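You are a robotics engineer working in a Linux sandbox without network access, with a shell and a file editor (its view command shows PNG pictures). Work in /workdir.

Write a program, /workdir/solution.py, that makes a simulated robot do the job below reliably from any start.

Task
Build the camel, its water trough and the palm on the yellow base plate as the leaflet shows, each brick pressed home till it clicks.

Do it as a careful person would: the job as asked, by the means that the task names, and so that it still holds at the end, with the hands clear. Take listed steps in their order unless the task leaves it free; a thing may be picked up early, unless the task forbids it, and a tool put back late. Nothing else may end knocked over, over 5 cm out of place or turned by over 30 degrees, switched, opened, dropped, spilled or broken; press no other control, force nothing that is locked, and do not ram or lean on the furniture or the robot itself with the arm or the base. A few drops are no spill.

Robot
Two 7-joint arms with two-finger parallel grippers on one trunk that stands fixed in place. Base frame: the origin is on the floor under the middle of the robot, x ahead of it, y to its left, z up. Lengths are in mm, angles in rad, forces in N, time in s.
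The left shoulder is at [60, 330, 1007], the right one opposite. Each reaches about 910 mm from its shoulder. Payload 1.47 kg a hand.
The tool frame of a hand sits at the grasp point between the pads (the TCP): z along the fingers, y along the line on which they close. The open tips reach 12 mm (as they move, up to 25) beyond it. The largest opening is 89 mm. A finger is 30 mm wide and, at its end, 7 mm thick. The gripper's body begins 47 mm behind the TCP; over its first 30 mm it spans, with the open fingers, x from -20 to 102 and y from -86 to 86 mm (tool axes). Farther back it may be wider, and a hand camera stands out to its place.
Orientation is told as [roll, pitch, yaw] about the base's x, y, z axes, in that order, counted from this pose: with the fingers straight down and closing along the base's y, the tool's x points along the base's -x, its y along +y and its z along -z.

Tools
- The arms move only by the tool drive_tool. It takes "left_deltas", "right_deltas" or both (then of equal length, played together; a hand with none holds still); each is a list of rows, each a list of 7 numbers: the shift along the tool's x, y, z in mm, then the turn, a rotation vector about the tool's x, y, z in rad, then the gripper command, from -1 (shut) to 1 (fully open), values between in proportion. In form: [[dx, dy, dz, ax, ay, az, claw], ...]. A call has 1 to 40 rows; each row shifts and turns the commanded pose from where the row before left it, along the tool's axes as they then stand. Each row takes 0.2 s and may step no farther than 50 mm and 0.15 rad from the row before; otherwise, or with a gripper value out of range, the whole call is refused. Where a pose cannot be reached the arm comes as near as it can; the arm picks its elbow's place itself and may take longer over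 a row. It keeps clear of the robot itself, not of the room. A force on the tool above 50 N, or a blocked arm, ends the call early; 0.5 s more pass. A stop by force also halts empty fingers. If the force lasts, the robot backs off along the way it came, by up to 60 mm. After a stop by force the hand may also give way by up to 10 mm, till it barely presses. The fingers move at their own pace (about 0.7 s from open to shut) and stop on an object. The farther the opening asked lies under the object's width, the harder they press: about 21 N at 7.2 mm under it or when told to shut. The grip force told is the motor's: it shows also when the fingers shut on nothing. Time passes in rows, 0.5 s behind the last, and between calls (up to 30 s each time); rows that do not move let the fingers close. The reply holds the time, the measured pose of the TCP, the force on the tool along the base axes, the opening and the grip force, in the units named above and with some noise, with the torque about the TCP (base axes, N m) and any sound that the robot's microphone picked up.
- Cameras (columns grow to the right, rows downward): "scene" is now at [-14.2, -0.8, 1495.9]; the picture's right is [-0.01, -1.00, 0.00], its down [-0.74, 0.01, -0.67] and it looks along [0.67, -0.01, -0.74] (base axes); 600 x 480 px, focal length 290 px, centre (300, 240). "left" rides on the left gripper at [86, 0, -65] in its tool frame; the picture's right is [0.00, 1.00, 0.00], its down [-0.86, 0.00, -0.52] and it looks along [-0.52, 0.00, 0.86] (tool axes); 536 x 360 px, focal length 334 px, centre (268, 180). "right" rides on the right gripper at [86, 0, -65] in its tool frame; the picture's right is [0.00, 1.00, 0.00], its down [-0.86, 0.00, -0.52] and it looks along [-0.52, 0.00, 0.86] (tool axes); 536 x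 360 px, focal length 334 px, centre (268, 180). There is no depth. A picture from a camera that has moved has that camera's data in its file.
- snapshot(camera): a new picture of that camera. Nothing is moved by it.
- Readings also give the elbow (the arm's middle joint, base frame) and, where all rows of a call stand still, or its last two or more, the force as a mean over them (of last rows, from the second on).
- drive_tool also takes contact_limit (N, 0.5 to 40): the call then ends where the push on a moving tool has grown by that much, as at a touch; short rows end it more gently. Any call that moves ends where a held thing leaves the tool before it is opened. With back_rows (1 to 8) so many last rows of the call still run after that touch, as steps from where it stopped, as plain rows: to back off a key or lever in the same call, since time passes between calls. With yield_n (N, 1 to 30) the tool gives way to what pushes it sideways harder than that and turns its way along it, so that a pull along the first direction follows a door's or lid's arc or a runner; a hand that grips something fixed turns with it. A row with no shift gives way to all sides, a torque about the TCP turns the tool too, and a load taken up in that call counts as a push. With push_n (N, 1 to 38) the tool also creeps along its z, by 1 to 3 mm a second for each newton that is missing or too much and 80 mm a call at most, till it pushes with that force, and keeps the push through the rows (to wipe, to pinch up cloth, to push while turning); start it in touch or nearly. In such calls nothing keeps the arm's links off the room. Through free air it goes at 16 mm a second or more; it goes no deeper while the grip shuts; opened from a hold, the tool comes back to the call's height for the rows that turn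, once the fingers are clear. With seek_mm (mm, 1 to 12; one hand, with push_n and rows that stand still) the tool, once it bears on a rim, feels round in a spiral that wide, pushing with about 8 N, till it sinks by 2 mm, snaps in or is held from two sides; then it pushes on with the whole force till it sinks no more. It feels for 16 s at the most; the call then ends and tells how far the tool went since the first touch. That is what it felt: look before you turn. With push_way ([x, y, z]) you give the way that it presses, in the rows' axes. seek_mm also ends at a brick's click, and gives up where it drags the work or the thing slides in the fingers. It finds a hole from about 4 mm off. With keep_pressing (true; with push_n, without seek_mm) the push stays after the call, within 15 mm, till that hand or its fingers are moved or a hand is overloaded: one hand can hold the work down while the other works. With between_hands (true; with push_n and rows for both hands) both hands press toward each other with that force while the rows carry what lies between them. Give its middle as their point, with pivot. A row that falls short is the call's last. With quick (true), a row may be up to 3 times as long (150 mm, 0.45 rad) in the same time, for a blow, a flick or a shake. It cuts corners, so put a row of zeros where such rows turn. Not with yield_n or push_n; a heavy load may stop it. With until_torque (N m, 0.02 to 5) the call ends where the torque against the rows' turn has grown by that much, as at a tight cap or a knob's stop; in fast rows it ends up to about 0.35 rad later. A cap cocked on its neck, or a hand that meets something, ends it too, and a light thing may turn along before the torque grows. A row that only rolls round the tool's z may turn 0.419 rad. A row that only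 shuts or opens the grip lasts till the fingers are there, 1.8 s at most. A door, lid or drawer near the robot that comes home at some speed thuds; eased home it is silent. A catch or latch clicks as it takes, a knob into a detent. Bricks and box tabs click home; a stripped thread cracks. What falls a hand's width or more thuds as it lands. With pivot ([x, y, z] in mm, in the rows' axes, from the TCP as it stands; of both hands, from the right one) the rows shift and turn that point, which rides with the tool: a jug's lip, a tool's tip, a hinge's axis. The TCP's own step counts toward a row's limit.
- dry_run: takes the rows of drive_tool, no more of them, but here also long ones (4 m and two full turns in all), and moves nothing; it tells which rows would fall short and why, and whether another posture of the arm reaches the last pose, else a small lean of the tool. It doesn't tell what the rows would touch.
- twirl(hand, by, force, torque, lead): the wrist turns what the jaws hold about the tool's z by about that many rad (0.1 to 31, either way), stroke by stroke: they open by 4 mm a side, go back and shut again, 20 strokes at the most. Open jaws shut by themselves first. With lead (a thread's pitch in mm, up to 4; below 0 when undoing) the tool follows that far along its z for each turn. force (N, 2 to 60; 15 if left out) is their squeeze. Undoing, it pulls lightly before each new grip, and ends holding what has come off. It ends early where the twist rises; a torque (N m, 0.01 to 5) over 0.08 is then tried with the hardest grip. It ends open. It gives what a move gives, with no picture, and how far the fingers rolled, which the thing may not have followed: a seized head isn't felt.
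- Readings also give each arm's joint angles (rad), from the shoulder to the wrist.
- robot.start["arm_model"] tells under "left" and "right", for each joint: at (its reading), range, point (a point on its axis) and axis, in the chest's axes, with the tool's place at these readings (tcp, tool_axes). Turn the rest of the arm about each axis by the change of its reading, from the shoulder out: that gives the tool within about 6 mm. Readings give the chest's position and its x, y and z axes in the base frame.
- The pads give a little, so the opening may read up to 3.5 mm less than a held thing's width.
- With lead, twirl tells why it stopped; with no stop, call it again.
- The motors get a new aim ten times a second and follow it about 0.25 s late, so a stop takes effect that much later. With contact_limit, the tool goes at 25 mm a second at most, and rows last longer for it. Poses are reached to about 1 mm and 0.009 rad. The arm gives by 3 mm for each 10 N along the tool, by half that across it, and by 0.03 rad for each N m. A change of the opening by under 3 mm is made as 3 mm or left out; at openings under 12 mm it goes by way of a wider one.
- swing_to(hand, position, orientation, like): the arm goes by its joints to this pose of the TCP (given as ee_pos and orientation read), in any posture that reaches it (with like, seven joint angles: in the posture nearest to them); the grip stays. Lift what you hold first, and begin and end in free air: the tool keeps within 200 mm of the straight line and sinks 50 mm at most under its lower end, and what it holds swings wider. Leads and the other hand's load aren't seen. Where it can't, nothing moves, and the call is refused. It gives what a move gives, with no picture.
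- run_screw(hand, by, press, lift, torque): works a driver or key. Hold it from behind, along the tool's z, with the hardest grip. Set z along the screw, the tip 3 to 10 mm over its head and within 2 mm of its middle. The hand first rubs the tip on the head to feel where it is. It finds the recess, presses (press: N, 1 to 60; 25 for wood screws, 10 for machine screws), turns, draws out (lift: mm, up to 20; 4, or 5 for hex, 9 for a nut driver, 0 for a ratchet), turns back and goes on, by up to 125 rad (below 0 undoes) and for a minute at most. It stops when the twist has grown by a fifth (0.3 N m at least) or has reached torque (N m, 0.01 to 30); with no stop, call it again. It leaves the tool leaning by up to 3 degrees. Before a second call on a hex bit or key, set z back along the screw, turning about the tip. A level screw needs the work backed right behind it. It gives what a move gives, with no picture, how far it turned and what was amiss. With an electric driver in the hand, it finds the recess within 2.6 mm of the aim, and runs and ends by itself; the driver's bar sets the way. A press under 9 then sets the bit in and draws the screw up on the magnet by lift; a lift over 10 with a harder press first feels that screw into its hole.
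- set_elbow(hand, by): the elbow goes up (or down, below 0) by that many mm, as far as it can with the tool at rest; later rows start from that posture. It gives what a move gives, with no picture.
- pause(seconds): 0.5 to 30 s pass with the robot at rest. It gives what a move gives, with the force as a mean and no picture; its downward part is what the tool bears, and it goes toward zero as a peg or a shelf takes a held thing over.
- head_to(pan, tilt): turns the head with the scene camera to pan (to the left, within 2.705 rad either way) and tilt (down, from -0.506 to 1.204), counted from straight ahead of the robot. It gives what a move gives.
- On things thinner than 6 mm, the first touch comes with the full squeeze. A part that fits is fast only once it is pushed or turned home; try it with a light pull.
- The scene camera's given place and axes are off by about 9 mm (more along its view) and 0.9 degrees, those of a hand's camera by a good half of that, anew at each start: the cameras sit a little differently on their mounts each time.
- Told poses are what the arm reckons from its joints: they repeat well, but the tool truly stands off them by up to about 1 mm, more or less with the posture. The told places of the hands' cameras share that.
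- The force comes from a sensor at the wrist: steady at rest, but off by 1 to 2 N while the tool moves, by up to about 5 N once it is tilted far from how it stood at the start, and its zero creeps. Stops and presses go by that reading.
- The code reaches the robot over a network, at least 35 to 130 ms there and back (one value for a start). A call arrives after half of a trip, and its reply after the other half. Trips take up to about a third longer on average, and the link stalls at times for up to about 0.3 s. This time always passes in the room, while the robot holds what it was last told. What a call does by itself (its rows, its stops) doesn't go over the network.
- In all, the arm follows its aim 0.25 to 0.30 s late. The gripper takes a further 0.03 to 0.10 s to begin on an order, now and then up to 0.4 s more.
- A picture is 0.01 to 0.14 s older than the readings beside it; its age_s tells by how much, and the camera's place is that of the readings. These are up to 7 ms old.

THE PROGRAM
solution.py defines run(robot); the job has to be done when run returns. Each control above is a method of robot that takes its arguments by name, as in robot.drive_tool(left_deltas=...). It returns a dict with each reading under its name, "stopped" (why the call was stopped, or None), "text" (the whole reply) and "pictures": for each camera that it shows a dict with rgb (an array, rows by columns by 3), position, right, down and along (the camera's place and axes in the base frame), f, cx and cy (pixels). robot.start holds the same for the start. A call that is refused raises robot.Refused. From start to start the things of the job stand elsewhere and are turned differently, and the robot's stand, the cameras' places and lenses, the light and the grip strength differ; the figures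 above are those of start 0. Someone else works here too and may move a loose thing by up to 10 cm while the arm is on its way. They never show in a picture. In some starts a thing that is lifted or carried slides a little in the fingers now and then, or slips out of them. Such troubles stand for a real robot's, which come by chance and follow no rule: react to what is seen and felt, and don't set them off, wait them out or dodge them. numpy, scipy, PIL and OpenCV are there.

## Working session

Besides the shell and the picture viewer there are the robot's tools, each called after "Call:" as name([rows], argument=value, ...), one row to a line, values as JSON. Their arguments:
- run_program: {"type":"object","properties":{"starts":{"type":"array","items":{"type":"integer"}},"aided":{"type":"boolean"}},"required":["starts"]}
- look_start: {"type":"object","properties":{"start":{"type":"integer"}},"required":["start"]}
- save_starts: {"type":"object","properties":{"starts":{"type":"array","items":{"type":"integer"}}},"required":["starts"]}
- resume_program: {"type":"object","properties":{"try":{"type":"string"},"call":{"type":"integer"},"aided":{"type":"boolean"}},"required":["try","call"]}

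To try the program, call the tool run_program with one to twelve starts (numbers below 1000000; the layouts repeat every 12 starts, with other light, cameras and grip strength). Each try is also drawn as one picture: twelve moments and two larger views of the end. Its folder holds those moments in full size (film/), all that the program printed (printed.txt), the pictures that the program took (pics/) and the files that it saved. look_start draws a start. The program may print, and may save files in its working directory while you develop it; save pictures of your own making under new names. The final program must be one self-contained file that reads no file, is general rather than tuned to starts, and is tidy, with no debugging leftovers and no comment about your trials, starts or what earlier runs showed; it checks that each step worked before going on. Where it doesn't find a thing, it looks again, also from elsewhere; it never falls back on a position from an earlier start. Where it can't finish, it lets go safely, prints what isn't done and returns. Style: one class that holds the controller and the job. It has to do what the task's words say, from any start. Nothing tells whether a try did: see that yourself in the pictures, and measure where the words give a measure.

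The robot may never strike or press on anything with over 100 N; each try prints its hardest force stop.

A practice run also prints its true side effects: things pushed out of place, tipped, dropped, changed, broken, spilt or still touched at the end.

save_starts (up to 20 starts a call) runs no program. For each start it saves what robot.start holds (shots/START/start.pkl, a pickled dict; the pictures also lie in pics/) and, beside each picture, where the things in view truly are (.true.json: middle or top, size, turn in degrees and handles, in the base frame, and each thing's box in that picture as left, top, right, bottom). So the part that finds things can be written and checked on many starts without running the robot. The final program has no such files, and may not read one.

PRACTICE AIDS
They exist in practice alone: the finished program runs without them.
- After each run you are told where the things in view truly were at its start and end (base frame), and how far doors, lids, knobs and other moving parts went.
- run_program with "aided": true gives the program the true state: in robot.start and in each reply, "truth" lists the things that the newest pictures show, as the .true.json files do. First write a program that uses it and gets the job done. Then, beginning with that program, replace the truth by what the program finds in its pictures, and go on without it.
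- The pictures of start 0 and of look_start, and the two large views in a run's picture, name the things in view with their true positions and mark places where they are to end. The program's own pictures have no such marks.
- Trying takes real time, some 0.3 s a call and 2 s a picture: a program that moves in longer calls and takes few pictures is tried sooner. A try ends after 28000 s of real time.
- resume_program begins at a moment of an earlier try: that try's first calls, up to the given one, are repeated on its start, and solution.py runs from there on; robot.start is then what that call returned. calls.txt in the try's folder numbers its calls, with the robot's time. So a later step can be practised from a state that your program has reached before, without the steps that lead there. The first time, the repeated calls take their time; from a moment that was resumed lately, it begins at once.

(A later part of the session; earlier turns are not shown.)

```bash
cd /workdir && cat c_job.py
```

```text
    # ------------------------------------------------------------ taking and putting down

    def forget(self, brick):
        self.loose = [other for other in self.loose if other is not brick]

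    def clearance(self, hand, pose, width, brick=None):
        """The room that the open hand and the wrist have at a grip and on the way in; negative out of reach."""
        if not (self.reaches(hand, pose) and self.reaches(hand, pose @ BACK)):
            return -1.0
        wrist = pose[:3, 3] - 247 * pose[:3, 2]
        inward = np.cross(pose[:3, 2], np.cross(self.shoulder[hand] - wrist, pose[:3, 2]))
        knuckle = wrist + 76 * inward / norm(inward) + 55 * np.vstack([np.eye(3), -np.eye(3)])
        points = hand_points(width + SPARE)
        points = np.vstack([apply(pose, points), apply(pose @ BACK, points), knuckle])
        return self.room(points, brick) if points[:, 2].min() > self.table + 0.8 else -1.0

    def pick(self, hand, brick, grip, hold):
        """Takes a loose brick after a close look at it; true if it is in the hand."""
        width, wanted = width_in(hold, brick.shape), copy(brick)
        for _ in range(3):
            planned = brick.place
            if not self.travel(hand, planned @ grip @ BACK, width + SPARE):
                return False
            doubt(brick)
            self.read_table(self.look(hand))
            if not any(brick is other for other in self.loose):
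                if self.lacks(wanted):
                    self.hunt(wanted, [planned[:3, 3]])
                return False
            if name(brick) != name(wanted) or self.clearance(hand, brick.place @ grip, width, brick) < 1.5:
                return False
            if apart(planned, brick.place) < 5 and norm(turn_of(inv(planned) @ brick.place)) < 0.15:
                break
        pose = brick.place @ grip
        self.forget(brick)
        self.move(hand, pose @ flat(0, 0, -32))
        if not self.move(hand, pose, contact_limit=5):
            brick.hold = hold.copy()
            brick.hold[::2, 3] = (inv(self.pose(hand)) @ brick.place)[::2, 3]
            self.set_opening(hand, 0)
            if self.grips(hand, width):
                self.held = brick
            else:
                self.set_opening(hand, max(width, self.reading[hand + "_width"]) + SPARE)
        self.move(hand, raised(self.pose(hand), 4), step=4)
        self.move(hand, pose @ BACK, step=20)
        if self.held is None:
            self.read_table(self.look(hand))
        return self.held is not None

    def let_go(self, hand):
        """Opens the hand a little and draws it back; gives the brick, with its place."""
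        brick, self.held = self.held, None
        brick.place = self.pose(hand) @ brick.hold
        self.set_opening(hand, min(width_in(brick.hold, brick.shape) + SPARE, WIDE))
        goal = self.pose(hand) @ BACK
        for _ in range(2):
            if not self.move(hand, goal, step=15):
                break
        return brick

    def let_down(self):
        """Lowers what may still be in the hand straight down until it touches, lets go, and looks for the brick."""
        hand, brick, self.held = self.active, self.held, None
        pose = self.pose(hand)
        if self.call("pause", seconds=0.5)[hand + "_width"] > 5:
            self.move(hand, raised(pose, self.table + tip(0) - pose[2, 3]), step=5, contact_limit=2.5)
            self.set_opening(hand, min(self.reading[hand + "_width"] + SPARE, WIDE))
        self.withdraw(hand, 45)
        self.hunt(brick, [(pose @ brick.hold)[:3, 3]])

    def free_place(self, hand, brick, hold):
        """The nearest place to set a brick down from which it can be taken straight to the model."""
        spots = apply(self.front, [(x, y, 0) for x in range(45, 300, 15) for y in range(-520, 521, 15)])
        spots = [spot for spot in spots if self.reaches(hand, tool(spot + 30 * UP, 0), 25)]
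        others = [(*part, 0) for part in self.screens(brick)] + [("plate", place, 25) for place in self.plate_way()]
        number = max(number for number, step in enumerate(STEPS) if name(step) == name(brick))
        lying, width = setting_down(hold, brick.shape), width_in(hold, brick.shape)
        upright = lying[2, 2] > 0.99 and hold[2, 2] < -0.8
        turns, edge = ((0, 45, -45, 90, -90, 135, -135, 180), 22) if upright else ((0, 45, -45), 50)
        for margin, spot in product((26, 16), sorted(spots, key=lambda spot: norm(spot - brick.place[:3, 3]))):
            if any(gap(spot[None] + UP, shape, place) < margin + extra + 16 for shape, place, extra in others):
                continue
            yaw = yaw_of(brick.place) if upright else self.bearing(hand, flat(*spot))
            for level in turned(flat(*spot, yaw), turns):
                points, pose = body_points(brick.shape, level @ lying), level @ lying @ inv(hold)
                moved = SimpleNamespace(shape=brick.shape, place=level)
                if (self.reaches(hand, pose) and self.on_table(points, edge).all()
                        and all(gap(points, shape, place) > margin + extra for shape, place, extra in others)
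                        and self.clearance(hand, pose, width, brick) > 6
                        and any(way.cost < 20 for way in self.ways(moved, number, brick, self.site))):
                    return level @ lying
        return None

    def put_down(self):
        """Sets the held brick down on a free place; one that had toppled is tilted so far that it rights itself."""
        hand, brick = self.active, self.held
        for _ in range(4):
            place = self.free_place(hand, brick, brick.hold)
            if place is None or not self.travel(hand, place @ inv(brick.hold) @ BACK):
                break
            view = self.look(hand)
            self.fit_hold(view)
            self.read_table(view)
            pose = place @ inv(brick.hold)
            if self.room(apply(pose, self.outline(hand))) < 5:
                continue
            self.move(hand, raised(pose, 10), step=15, contact_limit=5)
            self.move(hand, raised(pose, -4), step=2, contact_limit=2.5)
            if self.pose(hand)[2, 3] < pose[2, 3] + 6:
                self.let_go(hand)
                face = resting_face(place)
                if (place @ FACES[face])[2, 2] < 0.99:
                    self.hunt(brick, [place[:3, 3]])
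                else:
                    brick.place, brick.fallen = settled(brick.shape, brick.place, self.table), face > 0
                    self.loose.append(brick)
                return
            self.withdraw(hand, 45)
        self.let_down()

    def shift(self, brick):
        """Moves a brick to a free place, turning it towards upright; false if no hand can take it."""
        grips = moving_grips(brick.shape, brick.place)
        if resting_face(brick.place):
            grips.sort(key=lambda grip: -round(setting_down(grip[1], brick.shape)[2, 2], 2))
        options = ((hand, grip, hold)
                   for least, (grip, hold), hand in product((4, 1.8), grips, self.nearest_hands(brick.place))
                   if self.clearance(hand, brick.place @ grip, width_in(hold, brick.shape), brick) > least)
        for hand, grip, hold in islice(options, 40):
            if self.free_place(hand, brick, hold) is not None:
                if self.pick(hand, brick, grip, hold):
                    self.put_down()
                return True
        return False

    def nearest_hands(self, place):
        return sorted(HANDS, key=lambda hand: norm(place[:3, 3] - self.shoulder[hand]))

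    # ------------------------------------------------------------ the working place

    def can_press(self, hand, pose):
        return self.reaches(hand, pose) and gap(apply(pose, hand_points(50)), "leaflet", self.leaflet) > 5

    def workable(self, plate):
        """Whether both hands can press home all bricks that are left with the plate there."""
        return self.on_table(body_points("plate", plate), 5).all() and all(
            any(self.can_press(hand, plate @ pose) for pose in pressing_poses(number))
            for hand in HANDS for number in range(len(self.built) - 1, len(STEPS)))

    def plate_way(self, site=None):
        """The plate's poses on the straight way from where it is to the working place."""
        site = self.site if site is None else site
        start = np.r_[self.plate[:2, 3], self.table, yaw_of(self.plate)]
        way = np.r_[site[:2, 3] - start[:2], 0, wrapped(yaw_of(site) - start[3])]
        count = int(max(norm(way[:2]), 110 * abs(way[3])) / 8) + 1
        return [flat(*(start + share * way)) for share in np.linspace(0, 1, count + 1)[1:]]

    def blockers(self, site):
        way = self.plate_way(site)
        points = {id(brick): body_points(brick.shape, brick.place) for brick in self.loose}
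        return [brick for brick in self.loose if gap(points[id(brick)], "plate", site) < 16
                or min(gap(points[id(brick)], "plate", place) for place in way) < 6]

    def choose_site(self):
        """A working place near the table's edge, between the shoulders, with few bricks in the way."""
        middle = np.mean([self.shoulder[hand][1] for hand in HANDS]) - self.front[1, 3]
        sites = [self.front @ flat(x, middle + y, 0, side * np.pi / 2) for side in (-1, 1)
                 for x, y in product((85, 100, 70, 55), (15, 30, 0, 45, -15))]
        sites = [site for site in sites if abs(wrapped(yaw_of(site) - yaw_of(self.plate))) < 2 and self.workable(site)]
        if not sites:
            raise RuntimeError("there is no place for the plate that both hands reach")
        return min(sites, key=lambda site: len(self.blockers(site)))

    def plate_grips(self):
        """Tool poses on the plate to slide it by, with the width they grip: its own edges, or a brick on it."""
        width, grips = 2 * MODELS["plate"].half[1], []
        for pitch, along, yaw in product((0, 20, -20, 40), (0, 40, -40, 80, -80, 96, -96), (0, np.pi)):
            pose = flat(along, 0, 0, yaw) @ frame(turn=(0, -np.radians(pitch), 0)) @ DOWN @ flat(0, 0, -tip(width))
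            grips.append((raised(pose, 1 + 15 * abs(pose[2, 0])), width, width + 18))
        for number, step in enumerate(STEPS[:len(self.built) - 1]):
            for pose in pressing_poses(number):
                width = width_in(inv(pose) @ step.place, step.shape)
                grips.append((pose, width, width + SPARE))
        return [(grip, width, opening) for grip, width, opening in grips
                if all(gap(apply(grip, hand_points(opening)), *part) > 2 for part in self.built)]

    def bring_plate(self):
        """Slides the plate, with all that is on it, to the working place."""
        for (grip, width, opening), hand in product(self.plate_grips(), HANDS):
            poses = [place @ grip for place in [self.plate] + self.plate_way()]
            points = hand_points(opening)
            if all(self.reaches(hand, pose) and self.room(apply(pose, points), model=False) > 3 for pose in poses):
                break
        else:
            raise RuntimeError("no hand can take the plate")
        planned = self.plate
        if not self.travel(hand, planned @ grip @ BACK, opening):
            return
        view = self.look(hand)
        if not self.fit_model(view):
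            self.read_table(self.find_model(hand))
            return
        self.read_table(view)
        if self.blockers(self.site):
            return
        pose = flat(*self.plate[:2, 3], self.table, yaw_of(self.plate)) @ grip
        self.move(hand, raised(pose, 25))
        if not self.move(hand, pose, contact_limit=5) or self.pose(hand)[2, 3] < pose[2, 3] + 2:
            self.set_opening(hand, 0)
            if self.grips(hand, width):
                way = [raised(place @ grip, 2.5) for place in [self.plate] + self.plate_way()]
                self.drive(hand, way + [self.site @ grip], contact_limit=10)
                self.plate = self.pose(hand) @ inv(grip)
            self.set_opening(hand, opening)
        self.withdraw(hand, 45)
        if not self.fit_model(self.look(hand)):
            self.find_model(hand)

    # ------------------------------------------------------------ building

    def ways(self, brick, number, but=None, plate=None):
        """The ways to take a loose brick and press it home in one go, each with a cost."""
        step, plate = STEPS[number], self.plate if plate is None else plate
        for hand, (rank, pose), turn in product(HANDS, enumerate(pressing_poses(number)), symmetries(step.shape)):
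            seat = step.place @ turn
            grip = inv(seat) @ pose
            if self.can_press(hand, plate @ pose):
                room = self.clearance(hand, brick.place @ grip, width_in(inv(grip), step.shape), but or brick)
                if room > 2:
                    roll = self.split(hand, brick.place @ grip)[3] - self.split(hand, plate @ pose)[3]
                    yield SimpleNamespace(hand=hand, brick=brick, grip=grip, seat=seat,
                                          cost=6 * rank + 4 * max(7 - room, 0) + 2 * abs(roll))

    def sits_well(self, hand, way):
        """Whether the brick, as it now sits in the hand, can still be pressed home."""
        slid = self.held.hold @ way.grip
        pose = way.seat @ inv(self.held.hold)
        points = apply(pose, hand_points(width_in(self.held.hold, self.held.shape) + SPARE))
        return (norm(turn_of(slid)) < 0.06 and abs(slid[0, 3]) < 3.5 and self.held.hold[2, 3] < 37
                and self.reaches(hand, self.plate @ pose) and min(gap(points, *part) for part in self.built) > 1.2)

    def line_up(self, hand, way):
        """Brings the held brick near its studs and sees both at once; false if that can't be done as things stand.

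        The longest brick would hide the whole plate, so it is kept to the side for that.
        """
        top = max(place[2, 3] for _, place in self.built) + HEIGHT + STUD_HEIGHT - way.seat[2, 3]
        height = max(top + 12, 18) if apart(self.pose(hand), self.plate @ way.seat) > 55 else 18
        aside = -45 * np.sign(self.plate[0, 1]) if self.held.shape == "2x8" else 0
        for _ in range(6):
            goal = self.plate @ flat(2.5, aside, height) @ way.seat @ inv(self.held.hold)
            if apart(goal, self.pose(hand)) > 8:
                if not self.travel(hand, goal):
                    return False
            elif self.move(hand, goal, contact_limit=5):
                self.withdraw(hand, 30)
            view = self.look(hand)
            if not self.fit_hold(view):
                return False
            if not self.fit_model(view):
                self.read_table(self.find_model(hand))
                height = max(top + 12, 18)
                continue
            if not self.sits_well(hand, way):
                return False
            miss = inv(self.plate @ flat(2.5, aside, 18) @ way.seat) @ view.tool @ self.held.hold
            if norm(miss[:2, 3]) < 1.5 and abs(miss[2, 3]) < 4:
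                return True
            height = 18
        return False

    def push(self, hand, goal, limit):
        """Presses down from where the hand is until a click or a force.

        The soft arm slides outward and tilts under load, so each stroke makes up for both.
        Gives the click, how far the brick sank, and its last height over the goal.
        """
        start, rest, levels, joints = self.aim[hand], self.force(hand) * (1, 1, 0), [], self.joints
        bearing = self.bearing(hand, goal)
        slant = -np.array([0.35 * np.cos(bearing), 0.35 * np.sin(bearing), 1])
        shift, tilt, force = np.zeros(3), np.zeros(3), self.force(hand) - rest
        for _ in range(16):
            shift += np.clip(0.8 * (limit - force[2]), 1.5, 3) * slant + 0.25 * force * (1, 1, 0)
            tilt -= 0.6 * turn_of(self.pose(hand) @ inv(goal)) * (1, 1, 0)
            stopped = self.drive(hand, [frame(start[:3, 3] + shift, tilt) @ frame(turn=turn_of(start))])
            force, level = self.force(hand) - rest, self.pose(hand)[2, 3] - goal[2, 3]
            if force[2] > 2:
                levels.append(level)
            sunk = levels[0] - level if levels else 0.0
            if stopped or self.joints > joints or force[2] > limit or (self.held and force[2] > 13 and sunk < 0.25):
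                break
        self.drive(hand, [flat(*(self.pose(hand) - goal)[:3, 3]) @ goal])
        return SimpleNamespace(clicked=self.joints > joints, sunk=sunk, level=level)

    def press(self, hand, goal):
        """Steers the held brick onto its studs and presses; None if it meets something on the way."""
        foot, shift, rest = (0, 0, self.held.hold[2, 3]), np.zeros(3), self.force(hand)[2]
        if apart(self.pose(hand), goal) > 8 and self.move(hand, raised(goal, 16), step=12, contact_limit=5):
            return None
        for height in (11, 8.4, 7.1, 5.8, 4.5, 3.2, 1.9):
            self.drive(hand, [flat(*shift) @ raised(goal, height)])
            push, miss = self.force(hand)[2] - rest, apply(self.pose(hand), foot) - apply(goal, foot)
            if miss[2] > 7 and push > 3:
                return None
            if miss[2] < 5.5 and push > 1.2:
                break
            shift -= (0.5 if height > 8 else 0.3) * miss * (1, 1, 0)
        return self.push(hand, goal, 18)

    def hangs_on(self, hand, way):
        """Whether the model has come up with the lifted brick, which then is part way on its studs."""
        view, fits = self.look(hand), []
        self.fit_hold(view)
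        lifted = view.tool @ self.held.hold
        for pose in (self.plate, lifted @ inv(raised(way.seat, 3))):
            pose = refine(view, self.built, pose, (2, 2, 2, 0.02, 0.02, 0.02), self.carried())
            fits.append((quality(view, self.built, pose, self.carried()), (inv(pose @ way.seat) @ lifted)[2, 3]))
        score, height = max(fits)
        return score > 0.4 and height < 6

    def seat_brick(self, hand, way):
        """Presses the held brick onto its studs; true once it holds on to them, if only part of the way.

        The picture tells least about the brick's distance from the camera. Where the brick comes to
        rest on top of the studs, the height of that touch tells the rest.
        """
        nearer = 0.6
        for nudge in ((0, 0), (0, 0), (-0.4, 0), (0.4, 0), (0, 0.5), (0, -0.5)):
            if not self.line_up(hand, way):
                return False
            sight = (86, 0, -50) - self.held.hold[:3, 3]
            sight /= norm(sight)
            goal = self.plate @ flat(*nudge, 0) @ way.seat @ inv(flat(*nearer * sight) @ self.held.hold)
            result = self.press(hand, goal)
            if result is not None:
                if result.clicked or result.sunk > 0.5 or self.held.shape == "2x8":
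                    return True
                nearer = np.clip(nearer + (result.level - STUD_HEIGHT) / sight[2], -1, 2)
            resting = self.pose(hand)
            self.withdraw(hand, 7)
            if self.hangs_on(hand, way):
                self.move(hand, resting, step=3, contact_limit=3)
                return True
        return False

    def standing_proud(self, hand, brick, seat):
        """Finds a brick that was let go on the model; gives how high it stands over its seat, or None."""
        view = self.look(hand)
        if not self.fit_model(view, [(brick.shape, self.plate @ seat)]):
            self.find_model(hand)
            return None
        parts, seat, screens = [(brick.shape, SAME)], self.plate @ seat, self.model_parts()
        fits = [refine(view, parts, raised(seat, height), (play, play, 1.5, 0.015, 0.015, play / 50), screens)
                for height, play in ((0, 0.05), (0, 1), (4, 1))]
        scores = [quality(view, parts, pose, screens) for pose in fits]
        if max(scores) < 0.4:
            return None
        brick.place = fits[np.argmax(scores)]
        return min(apply(inv(seat) @ pose, MODELS[brick.shape].studs)[:, 2].max() - HEIGHT
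                   for pose, score in zip(fits, scores) if score > max(scores) - 0.04)

    def press_from_above(self, hand, pose):
        """Presses on a brick's studs with the fingers together, until a click or a firm force."""
        goal = self.plate @ pose
        self.move(hand, raised(goal, 15), NARROW)
        self.move(hand, goal, step=3, contact_limit=3)
        self.push(hand, goal, 35)
        self.move(hand, raised(goal, 26), step=15)

    def press_again(self):
        """A joint has popped: presses on the uncovered bricks, newest first, until it has clicked home."""
        count = len(self.built) - 1
        for number in reversed(range(count)):
            step = STEPS[number]
            for shift, pose, hand in product((0, -6, 6), pressing_poses(number), HANDS):
                pose = on_studs(step, pose, shift)
                points = apply(raised(pose, 2), hand_points(NARROW))
                if (self.joints < count and self.reaches(hand, self.plate @ pose)
                        and all(gap(points, *part) > 1.5 for part in self.built)):
                    if self.travel(hand, self.plate @ raised(pose, 26), NARROW) and self.fit_model(self.look(hand)):
                        self.press_from_above(hand, pose)
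                    break
        if self.joints < count:
            print("All bricks were pressed firmly again, but one click is still missing.")
        self.joints = count

    def fit_brick(self, hand, way):
        """Builds the held brick in; true once it has clicked and is seen to be home."""
        if not self.seat_brick(hand, way):
            return False
        brick, count, pose = self.let_go(hand), len(self.built), way.seat @ way.grip
        for tries_left in (2, 1, 0):
            proud = self.standing_proud(hand, brick, way.seat)
            if proud is None:
                self.travel(hand, self.plate @ pose @ BACK)
            elif proud < 1.5 and (self.joints >= count or not tries_left):
                self.joints = min(self.joints, count)
                return True
            elif tries_left == 2 or tries_left and proud < 3.3:
                self.press_from_above(hand, on_studs(STEPS[count - 1], pose))
        if self.joints >= count:
            raise RuntimeError(f"the {name(brick)} has clicked but doesn't sit right")
        brick.fallen = True
        self.loose.append(brick)
        return False

    def build_step(self):
        """Builds the next brick in, or else brings it or what is in its way to a better place."""
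        number = len(self.built) - 1
        step = STEPS[number]
        bricks = [brick for brick in self.loose if name(brick) == name(step)]
        ways = [way for brick in bricks if not brick.fallen for way in self.ways(brick, number)]
        if ways:
            way = min(ways, key=lambda way: way.cost + 8 * (way.hand != self.active)
                      + apart(way.brick.place, self.plate) / 20)
            if self.pick(way.hand, way.brick, way.grip, inv(way.grip)) and self.fit_brick(way.hand, way):
                self.built.append((step.shape, step.place))
            return
        neighbours = [other for other, brick in product(self.loose, bricks) if other is not brick
                      and gap(body_points(brick.shape, brick.place), other.shape, other.place) < 22]
        if not any(self.shift(brick) for brick in bricks + neighbours):
            self.loose = [brick for brick in self.loose if name(brick) != name(step)]
            self.hunt(step)

    def advance(self):
        """Does the next thing that brings the job on."""
        if self.held is not None:
            self.put_down()
            return
        for step in STEPS[len(self.built) - 1:]:
            if self.lacks(step) and self.searches[name(step)] < 4:
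                self.hunt(step)
                if any(brick.fallen for brick in self.loose):
                    break
        self.site = self.plate if self.workable(self.plate) else self.choose_site()
        fallen = [brick for brick in self.loose if brick.fallen]
        if any(self.shift(brick) for brick in fallen + self.blockers(self.site)):
            return
        if self.site is not self.plate:
            self.bring_plate()
        elif self.joints < len(self.built) - 1:
            self.press_again()
        else:
            self.build_step()

    def attempt(self, action):
        """Runs an action; if a brick slips out meanwhile, it is looked for."""
        try:
            action()
        except InterruptedError as trouble:
            print(f"Looking again, because {trouble}.")
            self.let_down()

    def inspect(self):
        """Sees from above that each uncovered brick is still in its place."""
        view = self.find_model(self.active or "right")
        parts = self.model_parts()
        for step, part in zip(STEPS, parts[1:]):
            values = agreement(view, [part], SAME, [other for other in parts if other is not part])
            if len(values) > 70 and values.mean() < 0.3:
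                raise RuntimeError(f"the {name(step)} has left its place")

    def build(self):
        """Works through the leaflet's steps in their order; each has to be done before the next begins."""
        self.explore()
        for count, step in enumerate(STEPS, 1):
            for _ in range(20):
                if len(self.built) == count:
                    self.attempt(self.advance)
            if len(self.built) == count:
                raise RuntimeError(f"the {name(step)} can't be put in place")
        if self.joints < len(STEPS):
            self.press_again()
        self.inspect()

    def stand_clear(self):
        """Sets down what is still in the hand, and takes the hand away from the table."""
        with suppress(RuntimeError, self.robot.Refused):
            if self.held is not None:
                self.attempt(self.put_down)
        if self.active is not None:
            self.park(self.active)

    def run(self):
        try:
            self.build()
            print("The camel, its trough and the palm are built.")
        except (RuntimeError, self.robot.Refused) as trouble:
            left = ", ".join(name(step) for step in STEPS[len(self.built) - 1:])
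            print(f"Not finished, because {trouble}. Bricks not built in: {left or 'none'}.")
        finally:
            self.stand_clear()


def run(robot):
    CamelBuilder(robot).run()
```

```bash
cd /workdir && cat a_vis.py
```

```text
"""Builds the brick camel, its water trough and the palm on the yellow base plate.

Everything is found by fitting edge models of the parts to camera pictures. Lengths are in mm,
poses are 4x4 matrices in the base frame unless said otherwise.
"""
from collections import Counter
from contextlib import suppress
from copy import copy
from functools import cache
from itertools import islice, product
from types import SimpleNamespace

import cv2
import numpy as np
from numpy.linalg import inv, norm
from scipy.optimize import least_squares
from scipy.spatial import ConvexHull
from scipy.spatial.transform import Rotation

PITCH, HEIGHT, PLATE_HEIGHT, LIP = 16.0, 19.2, 6.4, 7.2
STUD_HEIGHT, STUD_RADIUS, HOLE_RADIUS, PLAY = 4.2, 4.7, 2.9, 0.2
WALL, TUBE_RADII = 3.0, (4.6, 6.6)
EDGE, HOLE, RIM, FOOT = range(4)
SAME, UP = np.eye(4), np.array([0.0, 0.0, 1.0])


# ---------------------------------------------------------------- geometry

def frame(position=(0, 0, 0), turn=(0, 0, 0)):
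    """A pose from a position and a rotation vector."""
    pose = np.eye(4)
    pose[:3, :3] = Rotation.from_rotvec(np.array(turn, float)).as_matrix()
    pose[:3, 3] = position
    return pose


def flat(x, y, z, yaw=0.0):
    c, s = np.cos(yaw), np.sin(yaw)
    return np.array([[c, -s, 0, x], [s, c, 0, y], [0, 0, 1, z], [0, 0, 0, 1.0]])


def raised(pose, height):
    return flat(0, 0, height) @ pose


def apply(pose, points):
    return np.asarray(points) @ pose[:3, :3].T + pose[:3, 3]


def turn_of(pose):
    return Rotation.from_matrix(pose[:3, :3]).as_rotvec()


def yaw_of(pose):
    return np.arctan2(pose[1, 0], pose[0, 0])


def wrapped(angle):
    return (angle + np.pi) % (2 * np.pi) - np.pi


def facing(pose, way):
    """The pose, turned about if its x points against the level way."""
    return pose if pose[:2, 0] @ way > 0 else pose @ flat(0, 0, 0, np.pi)


def apart(one, other):
    """The level distance between two poses."""
    return norm(one[:2, 3] - other[:2, 3])


def prism(outline, half_width, studs=(), tubes=(), marks=()):
    """The model of an x-z outline drawn out along y, with studs, tubes underneath and marks (start, end, face)."""
    outline, studs = np.array(outline, float), np.reshape(studs, (-1, 3))
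    sides = np.roll(outline, -1, 0) - outline
    normals = np.c_[sides[:, 1], np.zeros(len(sides)), -sides[:, 0]] / norm(sides, axis=1, keepdims=True)
    rings = [np.insert(outline, 1, y, axis=1) for y in (-half_width, half_width)]
    flanks = np.array([[0, -1.0, 0], [0, 1.0, 0]])
    lines = [(np.array(start), np.array(end), normals[face], normals[face]) for start, end, face in marks]
    for i in range(len(outline)):
        lines.append((rings[0][i], rings[1][i], normals[i - 1], normals[i]))
        lines += [(ring[i], ring[(i + 1) % len(ring)], normals[i], flank) for ring, flank in zip(rings, flanks)]
    rows = []
    for start, end, one, other in lines:
        length = norm(end - start)
        along = (end - start) / length
        rows += [np.r_[start + along * s, along, one, other, EDGE]
                 for s in np.linspace(1.2, length - 1.2, max(2, int(length / 2)))]
    for angle in np.arange(12) * np.pi / 6:
        out = np.array([np.cos(angle), np.sin(angle), 0])
        along = np.cross(UP, out)
        for stud in studs:
            rows += [np.r_[stud + out * HOLE_RADIUS + UP * STUD_HEIGHT, along, UP, UP, HOLE],
                     np.r_[stud + out * STUD_RADIUS + UP * (STUD_HEIGHT - 0.3), along, UP, UP, RIM],
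                     np.r_[stud + out * STUD_RADIUS, along, out, out, FOOT]]
        rows += [np.r_[tube + out * radius, along, -UP, -UP, EDGE] for tube, radius in product(tubes, TUBE_RADII)]
    rows = np.array(rows)
    planes = np.vstack([np.c_[normals, (normals * rings[0]).sum(1)], np.c_[flanks, [half_width] * 2]])
    outer = np.vstack(rings + [rows[rows[:, 12] == RIM, :3] + 0.3 * UP])
    outer = outer[ConvexHull(outer).vertices]
    bounds = np.c_[planes[:, :3], (outer @ planes[:, :3].T).max(0)]
    return SimpleNamespace(corners=np.vstack(rings), outer=outer, planes=planes, bounds=bounds, studs=studs,
                           half=np.array([outline[:, 0].max(), half_width]), points=rows[:, :3],
                           tangents=rows[:, 3:6], one=rows[:, 6:9], other=rows[:, 9:12], kinds=rows[:, 12])


def brick_model(along, across, height=HEIGHT, sloped=False):
    """A brick with its origin in the middle of its underside; a slope falls towards +x."""
    a, b = along * PITCH / 2 - PLAY, across * PITCH / 2 - PLAY
    outline = [(-a, 0), (a, 0), (a, height), (-a, height)]
    if sloped:
        outline[2:3] = [(a, LIP), (PITCH - a - PLAY, height)]
    studs = [((i + 0.5 - along / 2) * PITCH, (j + 0.5 - across / 2) * PITCH, height)
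             for i in range(1 if sloped else along) for j in range(across)]
    tubes = [((i - along / 2) * PITCH, 0, 0) for i in range(1, along)]
    hollow = [(x * (a - WALL), y * (b - WALL), 0) for x, y in ((1, 1), (-1, 1), (-1, -1), (1, -1))]
    return prism(outline, b, studs, tubes, [(hollow[i - 1], hollow[i], 0) for i in range(4)])


def leaflet_model():
    """The leaflet's tent with the panel lines on its front; the origin is mid-front on the table."""
    up = np.array([np.sin(np.pi / 6), 0, np.cos(np.pi / 6)])
    lines = [(202, s, -202, s) for s in (11, 98, 184, 271)] + [(y, 11, y, 271) for y in (202, 101, -202)]
    lines += [(0, 98, 0, 271), (-101, 98, -101, 271), (-50, 11, -50, 98)]
    marks = [(up * s + (0, y, 0), up * t + (0, v, 0), 2) for y, s, v, t in lines]
    return prism([(0, 0), (606 * up[0], 0), 303 * up[::2]], 210, marks=marks)


MODELS = {"plate": brick_model(14, 4, PLATE_HEIGHT), "2x2": brick_model(2, 2), "2x4": brick_model(4, 2),
          "2x8": brick_model(8, 2), "2x2 sloped": brick_model(2, 2, sloped=True),
          "2x3 sloped": brick_model(3, 2, sloped=True), "leaflet": leaflet_model()}


def behind_hull(points, eye, planes):
    """Which points a convex body (rows: outward normal, distance) hides from the eye."""
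    start = points @ planes[:, :3].T - planes[:, 3] + 0.05
    rate = (eye - points) @ planes[:, :3].T
    with np.errstate(divide="ignore", invalid="ignore"):
        crossing = -start / rate
    enter = np.where(rate < 0, crossing, 0).max(1)
    leave = np.where(rate >= 0, crossing, 1).min(1)
    return leave > np.maximum(enter, 0)


def behind_part(points, eye, shape, margin):
    """Which points (in the part's frame) its body or studs hide from the eye."""
    model = MODELS[shape]
    hidden = behind_hull(points, eye, model.planes + [0, 0, 0, margin])
    if not len(model.studs):
        return hidden
    ray = eye - points
    levels = model.studs[0, 2] + np.array([0, STUD_HEIGHT - 0.5])
    with np.errstate(divide="ignore", invalid="ignore"):
        span = np.sort(np.clip((levels - points[:, 2:]) / ray[:, 2:], 0, 1))
    offset = model.studs[None, :, :2] - points[:, None, :2]
    nearest = (offset * ray[:, None, :2]).sum(2) / ((ray[:, :2] ** 2).sum(1, keepdims=True) + 1e-9)
    nearest = np.clip(nearest, span[:, :1], span[:, 1:])
    gap = norm(offset - nearest[..., None] * ray[:, None, :2], axis=2).min(1)
    return hidden | ((gap < STUD_RADIUS - 0.1 + margin) & (span[:, 1] > span[:, 0]))


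# ---------------------------------------------------------------- pictures

def make_view(picture, mount=SAME):
    """A picture with its camera pose, its field of edge directions and a mask of usable pixels."""
    axes = np.stack([picture["right"], picture["down"], picture["along"]], 1)
    camera = frame(picture["position"], Rotation.from_matrix(axes).as_rotvec()) @ mount
    rgb = picture["rgb"].astype(np.float32)
    smooth = cv2.GaussianBlur(np.sqrt(rgb + 8) * 16, (0, 0), 0.7)
    gx, gy = (cv2.Sobel(smooth, -1, i, 1 - i, scale=1 / 8) for i in (1, 0))
    xx, yy, xy = (cv2.GaussianBlur(t.mean(2), (0, 0), 0.6) for t in (gx * gx, gy * gy, gx * gy))
    unclipped = (xx + yy)[rgb.min(2) <= max(249, np.percentile(rgb.min(2), 10))]
    floor = np.clip(3 * np.sqrt(np.percentile(unclipped, 40)), 1.5, 4.5)
    free = np.zeros(rgb.shape[:2], np.uint8)
    free[3:-3, 3:-3] = 1
    return SimpleNamespace(rgb=rgb, light=cv2.GaussianBlur((rgb / 255) ** 2, (0, 0), 0.7), floor=floor,
                           field=np.dstack([xx - yy, 2 * xy]) / (xx + yy + floor ** 2)[..., None], free=free,
                           camera=camera, f=picture["f"], centre=np.array([picture["cx"], picture["cy"]]) - 0.5)


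def project(view, points, camera=None):
    local = apply(inv(view.camera if camera is None else camera), points)
    return local[..., :2] / np.maximum(local[..., 2:], 1e-3) * view.f + view.centre


def ground(view, pixels, height):
    """Where the rays through the pixels meet a level plane."""
    rays = np.insert((np.asarray(pixels) - view.centre) / view.f, 2, 1, axis=-1) @ view.camera[:3, :3].T
    return view.camera[:3, 3] + rays * (height - view.camera[2, 3]) / np.minimum(rays[..., 2:], -1e-3)


def ground_map(view, height):
    return ground(view, np.indices(view.free.shape)[::-1].transpose(1, 2, 0), height)


def sample(image, pixels):
    pixels = np.asarray(pixels, np.float32)
    if not pixels.size:
        return np.zeros(pixels.shape[:-1] + image.shape[2:])
    grid = pixels.reshape(-1, pixels.shape[-2], 2)
    values = cv2.remap(image, grid, None, cv2.INTER_LINEAR, borderMode=cv2.BORDER_REPLICATE)
    return values.reshape(pixels.shape[:-1] + image.shape[2:])


def disc(radius):
    size = 2 * int(round(radius)) + 1
    return cv2.getStructuringElement(cv2.MORPH_ELLIPSE, (size, size))


def shadow(view, points):
    """The pixels that the hull of the points covers."""
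    local = apply(inv(view.camera), points)
    front, back = local[local[:, 2] > 5], local[local[:, 2] <= 5]
    mask = np.zeros(view.free.shape, np.uint8)
    if len(front):
        cuts = [p + (q - p) * (p[2] - 5) / (p[2] - q[2]) for p, q in product(front, back)]
        pixels = project(view, np.vstack([front, *cuts]), SAME)
        cv2.fillConvexPoly(mask, cv2.convexHull(np.round(pixels).astype(np.int32)), 1)
    return mask > 0


def silhouette(view, shape, place):
    return shadow(view, apply(place, MODELS[shape].outer))


def visible_edges(view, parts, pose, screens=(), kinds=(EDGE, HOLE, RIM, FOOT)):
    """The edge samples of an assembly (a list of shape, place) that the view can show, in its frame."""
    eye = inv(pose) @ view.camera
    found = []
    for shape, place in parts:
        model = MODELS[shape]
        ray = apply(inv(place), eye[:3, 3]) - model.points
        ray /= norm(ray, axis=1, keepdims=True)
        exposed = np.maximum((ray * model.one).sum(1), (ray * model.other).sum(1))
        keep = (exposed > np.where(model.kinds == FOOT, 0.2, 0.05)) & np.isin(model.kinds, kinds)
        found.append(np.c_[apply(place, model.points), model.tangents @ place[:3, :3].T, model.kinds][keep])
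    found = np.vstack(found)
    found = found[sample(view.free, project(view, found[:, :3], eye)) > 0]
    blockers = [(*part, 0.0) for part in parts] + [(shape, inv(pose) @ place, 1.0) for shape, place in screens]
    for shape, place, margin in blockers:
        back = inv(place)
        found = found[~behind_part(apply(back, found[:, :3]), apply(back, eye[:3, 3]), shape, margin)]
    return SimpleNamespace(points=found[:, :3], tangents=found[:, 3:6], kinds=found[:, 6])


def edge_pixels(view, edges, eye):
    """The pixels of edge samples and their normals (outward for stud rings)."""
    pixels = project(view, edges.points, eye)
    along = project(view, edges.points + 0.1 * edges.tangents, eye) - pixels
    along /= norm(along, axis=1, keepdims=True) + 1e-9
    return pixels, np.c_[-along[:, 1], along[:, 0]]


def doubled(normals):
    """Directions at twice their angle, as the field of edges holds them: opposite ones are then alike."""
    return np.c_[normals[:, 0] ** 2 - normals[:, 1] ** 2, 2 * normals[:, 0] * normals[:, 1]]


def nearest_edges(view, pixels, normals, kinds, reach):
    """For each sample the offset of the best picture edge along its normal, and its weight."""
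    steps = np.arange(-2 * reach - 1.5, 2 * reach + 1.6, 0.5)
    profile = sample(view.light, pixels[:, None] + steps[None, :, None] * normals[:, None])
    change = (profile[:, 2:] - profile[:, :-2]) * 64 / (profile.mean((1, 2), keepdims=True) + 0.004) ** 0.75
    strength = np.where(kinds[:, None] == HOLE, np.maximum(change.mean(2), 0), np.sqrt((change ** 2).mean(2)))
    before, here, after = strength[:, :-2], strength[:, 1:-1], strength[:, 2:]
    steps = steps[2:-2]
    merit = np.sqrt(here) * np.exp(-0.5 * (steps / reach) ** 2) * ((here > before) & (here >= after))
    pick = np.arange(len(pixels)), merit.argmax(1)
    bend = np.minimum(before[pick] - 2 * here[pick] + after[pick], -1e-6)
    offsets = steps[pick[1]] + 0.25 * np.clip((before[pick] - after[pick]) / bend, -1, 1)
    return offsets, here[pick] ** 2 / (here[pick] ** 2 + (2 * view.floor) ** 2) * (merit[pick] > 0)


def refine(view, parts, pose, spread, screens=(), reaches=(3, 3, 2, 2, 1.5, 1.2, 1.2)):
    """The assembly's pose after an edge fit; spread is its freedom along and about its own axes."""
    edges = visible_edges(view, parts, pose, screens, (EDGE, HOLE))
    if len(edges.points) < 10:
        return pose
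    freedoms = np.diag(np.array(spread, float))[np.array(spread) > 0]
    values, unit = np.zeros(len(freedoms)), np.eye(len(freedoms))

    def moved(by):
        return pose @ frame(*np.split(by @ freedoms, 2))

    for reach in reaches:
        pixels, normals = edge_pixels(view, edges, inv(moved(values)) @ view.camera)
        offsets, weights = nearest_edges(view, pixels, normals, edges.kinds, reach)
        nudged = [project(view, apply(moved(values + 1e-3 * way), edges.points)) for way in unit]
        slopes = np.stack([((other - pixels) * normals).sum(1) * 1e3 for other in nudged], 1)
        step = np.zeros(len(values))
        for _ in range(5):
            trust = weights / (1 + ((offsets - slopes @ step) / (0.4 * reach)) ** 2)
            step = np.linalg.solve(slopes.T @ (slopes * trust[:, None]) + unit, slopes.T @ (trust * offsets) - values)
        values = values + step
    return moved(values)


def agreement(view, parts, pose, screens=(), kinds=(EDGE, HOLE, RIM, FOOT)):
    """How well the picture agrees with each visible edge sample: 1 is a clear edge of the same direction."""
    pixels, normals = edge_pixels(view, visible_edges(view, parts, pose, screens, kinds), inv(pose) @ view.camera)
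    return (sample(view.field, pixels) * doubled(normals)).sum(-1)


def quality(view, parts, pose, screens=()):
    """The mean agreement: about 0.7 where the assembly is, under 0.3 where it isn't."""
    values = agreement(view, parts, pose, screens)
    return values.mean() if len(values) >= 20 else 0.0


def lacks_studs(view, shape, place, screens):
    """Whether the picture is near enough to show that what fits as a brick has no studs on top: it has toppled."""
    holes, walls = (agreement(view, [(shape, SAME)], place, screens, kinds) for kinds in ((HOLE,), (RIM, FOOT)))
    return (norm(view.camera[:3, 3] - place[:3, 3]) < 325 and min(len(holes), len(walls)) > 8
            and holes.mean() + walls.mean() < 0.62)


def search(view, parts, starts, radius, screens=(), coarse=1.5):
    """The best pose near one of the start poses, shifted in its own x-y plane on a grid of coarse pixels."""
    step = max(coarse * norm(view.camera[:3, 3] - starts[0][:3, 3]) / view.f, radius / 60)
    field = cv2.GaussianBlur(view.field, (0, 0), 0.6 * coarse)
    line = np.arange(-int(radius / step), int(radius / step) + 1) * step
    shifts = np.c_[np.repeat(line, len(line)), np.tile(line, len(line)), np.zeros(len(line) ** 2)]
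    best, top = starts[0], -1.0
    for start in starts:
        edges = visible_edges(view, parts, start, screens)
        if len(edges.points) < 20:
            continue
        some = np.random.default_rng(0).permutation(len(edges.points))[:max(160, 40 * int(len(edges.points) ** 0.3))]
        edges = SimpleNamespace(points=edges.points[some], tangents=edges.tangents[some])
        eye = inv(start) @ view.camera
        lens = np.array([[view.f, 0, view.centre[0]], [0, view.f, view.centre[1]], [0, 0, 1]])
        points, moves = np.float32(lens @ apply(inv(eye), edges.points).T), np.float32(lens @ (shifts @ eye[:3, :3]).T)
        u, v, depth = moves[:, :, None] + points[:, None]
        seen = cv2.remap(field, u / depth, v / depth, cv2.INTER_LINEAR).reshape(len(shifts), -1)
        scores = seen @ np.float32(doubled(edge_pixels(view, edges, eye)[1])).ravel() / len(some)
        if scores.max() > top:
            best, top = start @ frame(shifts[scores.argmax()]), scores.max()
    return best


def turned(pose, degrees):
    return [pose @ flat(0, 0, 0, np.radians(angle)) for angle in degrees]


def symmetries(shape):
    """The turns that leave a part as it is."""
    return turned(SAME, (0,) if "sloped" in shape else (0, 90, 180, 270) if shape == "2x2" else (0, 180))


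def locate(view, parts, starts, radius, screens=(), coarse=1.5):
    """Search and refine the pose of an assembly that rests on the table; gives the pose and its quality."""
    pose = search(view, parts, starts, radius, screens, coarse)
    pose = refine(view, parts, pose, (3, 3, 0, 0, 0, 0.08), screens)
    return pose, quality(view, parts, pose, screens)


def stud_steps(pose):
    return [pose @ flat(x * PITCH, y * PITCH, 0) for x, y in ((0, 0), (1, 0), (-1, 0), (0, 1), (0, -1))]


def count_studs(view, parts, pose, screens=()):
    """Studs repeat, so a fit may be whole studs off: shift it until most edges agree."""
    for _ in range(4):
        poses = stud_steps(pose)
        best = np.argmax([(agreement(view, parts, other, screens) - 0.3).sum() for other in poses])
        pose = poses[best]
        if best == 0:
            break
    return pose


def lying_pose(views, shape, middle, table, screens):
    """The pose of a brick that lies in any way about there, and its quality; the first view leads the search."""
    def agreements(pose):
        return np.concatenate([agreement(view, [(shape, SAME)], pose, screens) for view in views])

    def merit(pose):
        return (agreements(pose) - 0.3).sum()

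    def polished(pose, lying):
        for view in views * 2:
            pose = refine(view, [(shape, lying)], pose, (1, 1, 1, 0.05, 0.05, 0.05), screens, (3, 2, 1.5))
        return pose @ lying

    ray, half, fits = middle - views[0].camera[:3, 3], MODELS[shape].half[0], []
    for tilt in np.radians((0, 180, 90, 126, 54, 162, 18, 108, 72, 144, 36)):
        spins = max(4 * round(5 * np.sin(tilt)), 1) if tilt != np.pi / 2 else 8
        for spin in np.radians(np.arange(0, 360 / len(symmetries(shape)), 360 / spins)):
            lying = frame(turn=(0, tilt, 0)) @ flat(0, 0, -HEIGHT / 2, spin)
            resting = table - apply(lying, MODELS[shape].outer)[:, 2].min()
            start = flat(*middle[:2], resting if middle[2] < resting + 20 + half / 3 else middle[2])
            pose = search(views[0], [(shape, lying)], turned(start, np.arange(0, 360, min(10, 320 / half))),
                          half / 3 + 7, screens, 3)
            poses = [frame(ray / norm(ray) * depth) @ pose for depth in np.arange(-15, 11, 2.5)]
            fits.append(polished(max(poses, key=lambda pose: merit(pose @ lying)), lying))
        best = max(fits, key=merit)
        flips = [frame((0, 0, HEIGHT * (axis[2] == 0) * axis.any()), np.pi * axis) for axis in np.eye(4)[:, :3]]
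        for others in (flips, [flat(studs * PITCH, 0, 0) for studs in range(-2, 3)]):
            best = max((polished(best @ other, SAME) for other in others), key=merit)
        if merit(best) > 100 and agreements(best).mean() > 0.66:
            break
    return best, agreements(best).mean() if merit(best) > 10 else 0.0


def balanced(view, mask):
    """The picture's light as a share of that of the bare table, which fills most of the mask."""
    light = view.light[mask]
    return view.light / np.median(light[light.min(1) >= np.median(light.min(1))], 0)


def coloured(light):
    return (light.min(-1) < 0.58 * light.max(-1)) | (light.max(-1) < 0.1)


def hue(light):
    """For warm colours: 0 is red, 0.2 orange or brown, 0.5 yellow. Shade and glare don't change it."""
    return (light[..., 1] - light[..., 2]) / np.maximum(light[..., 0] - light[..., 2], 1e-3)


def yellow(light):
    return (light[..., 2] < 0.4 * light[..., 1]) & (light[..., 0] > light[..., 1]) & (hue(light) > 0.38)


def purity_of(light):
    """How far each pixel is from grey; glare lowers it."""
    return np.ptp(light, axis=-1) / (light.max(-1) + 0.02)


def colours_of(light):
    """The name of each pixel's colour."""
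    purity, shade, strongest = purity_of(light), hue(light), light.argmax(-1)
    tests = {"white": purity < np.where((shade > 0.42) & (shade < 1), 0.38, 0.22),
             "green": strongest == 1, "blue": strongest == 2, "yellow": shade > 0.42,
             "red": (shade < 0.08) & (purity > 0.5), "orange": purity + 1.5 * np.ptp(light, axis=-1) > 1.16}
    return np.select(list(tests.values()), list(tests), "brown")


def patches(view, mask, height, least):
    """The mask's connected patches of over so many square mm on a level plane, largest first.

    Each has its pixels, its area and a pose in its middle with x along its length.
    """
    count, labels = cv2.connectedComponents(mask.astype(np.uint8))
    found = []
    for label in range(1, count):
        pixels = np.argwhere(labels == label)[:, ::-1]
        if len(pixels) > 20:
            spots = ground(view, pixels, height)
            areas = norm(np.cross(ground(view, pixels + (1, 0), height) - spots,
                                  ground(view, pixels + (0, 1), height) - spots), axis=1)
            middle, size, angle = cv2.minAreaRect(spots[:, :2].astype(np.float32))
            pose = flat(*middle, height, np.radians(angle + 90 * (size[1] > size[0])))
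            found.append(SimpleNamespace(mask=labels == label, area=areas.sum(), pose=pose, length=max(size)))
    return sorted((patch for patch in found if patch.area > least), key=lambda patch: -patch.area)


def grown(mask, radius):
    return cv2.dilate(mask.astype(np.uint8), disc(radius)) > 0


def shrunk(mask, radius):
    return ~grown(~mask, radius)


def inwardness(mask):
    """How many pixels deep each pixel lies in the mask."""
    return cv2.distanceTransform(mask.astype(np.uint8), cv2.DIST_L2, 5)
```

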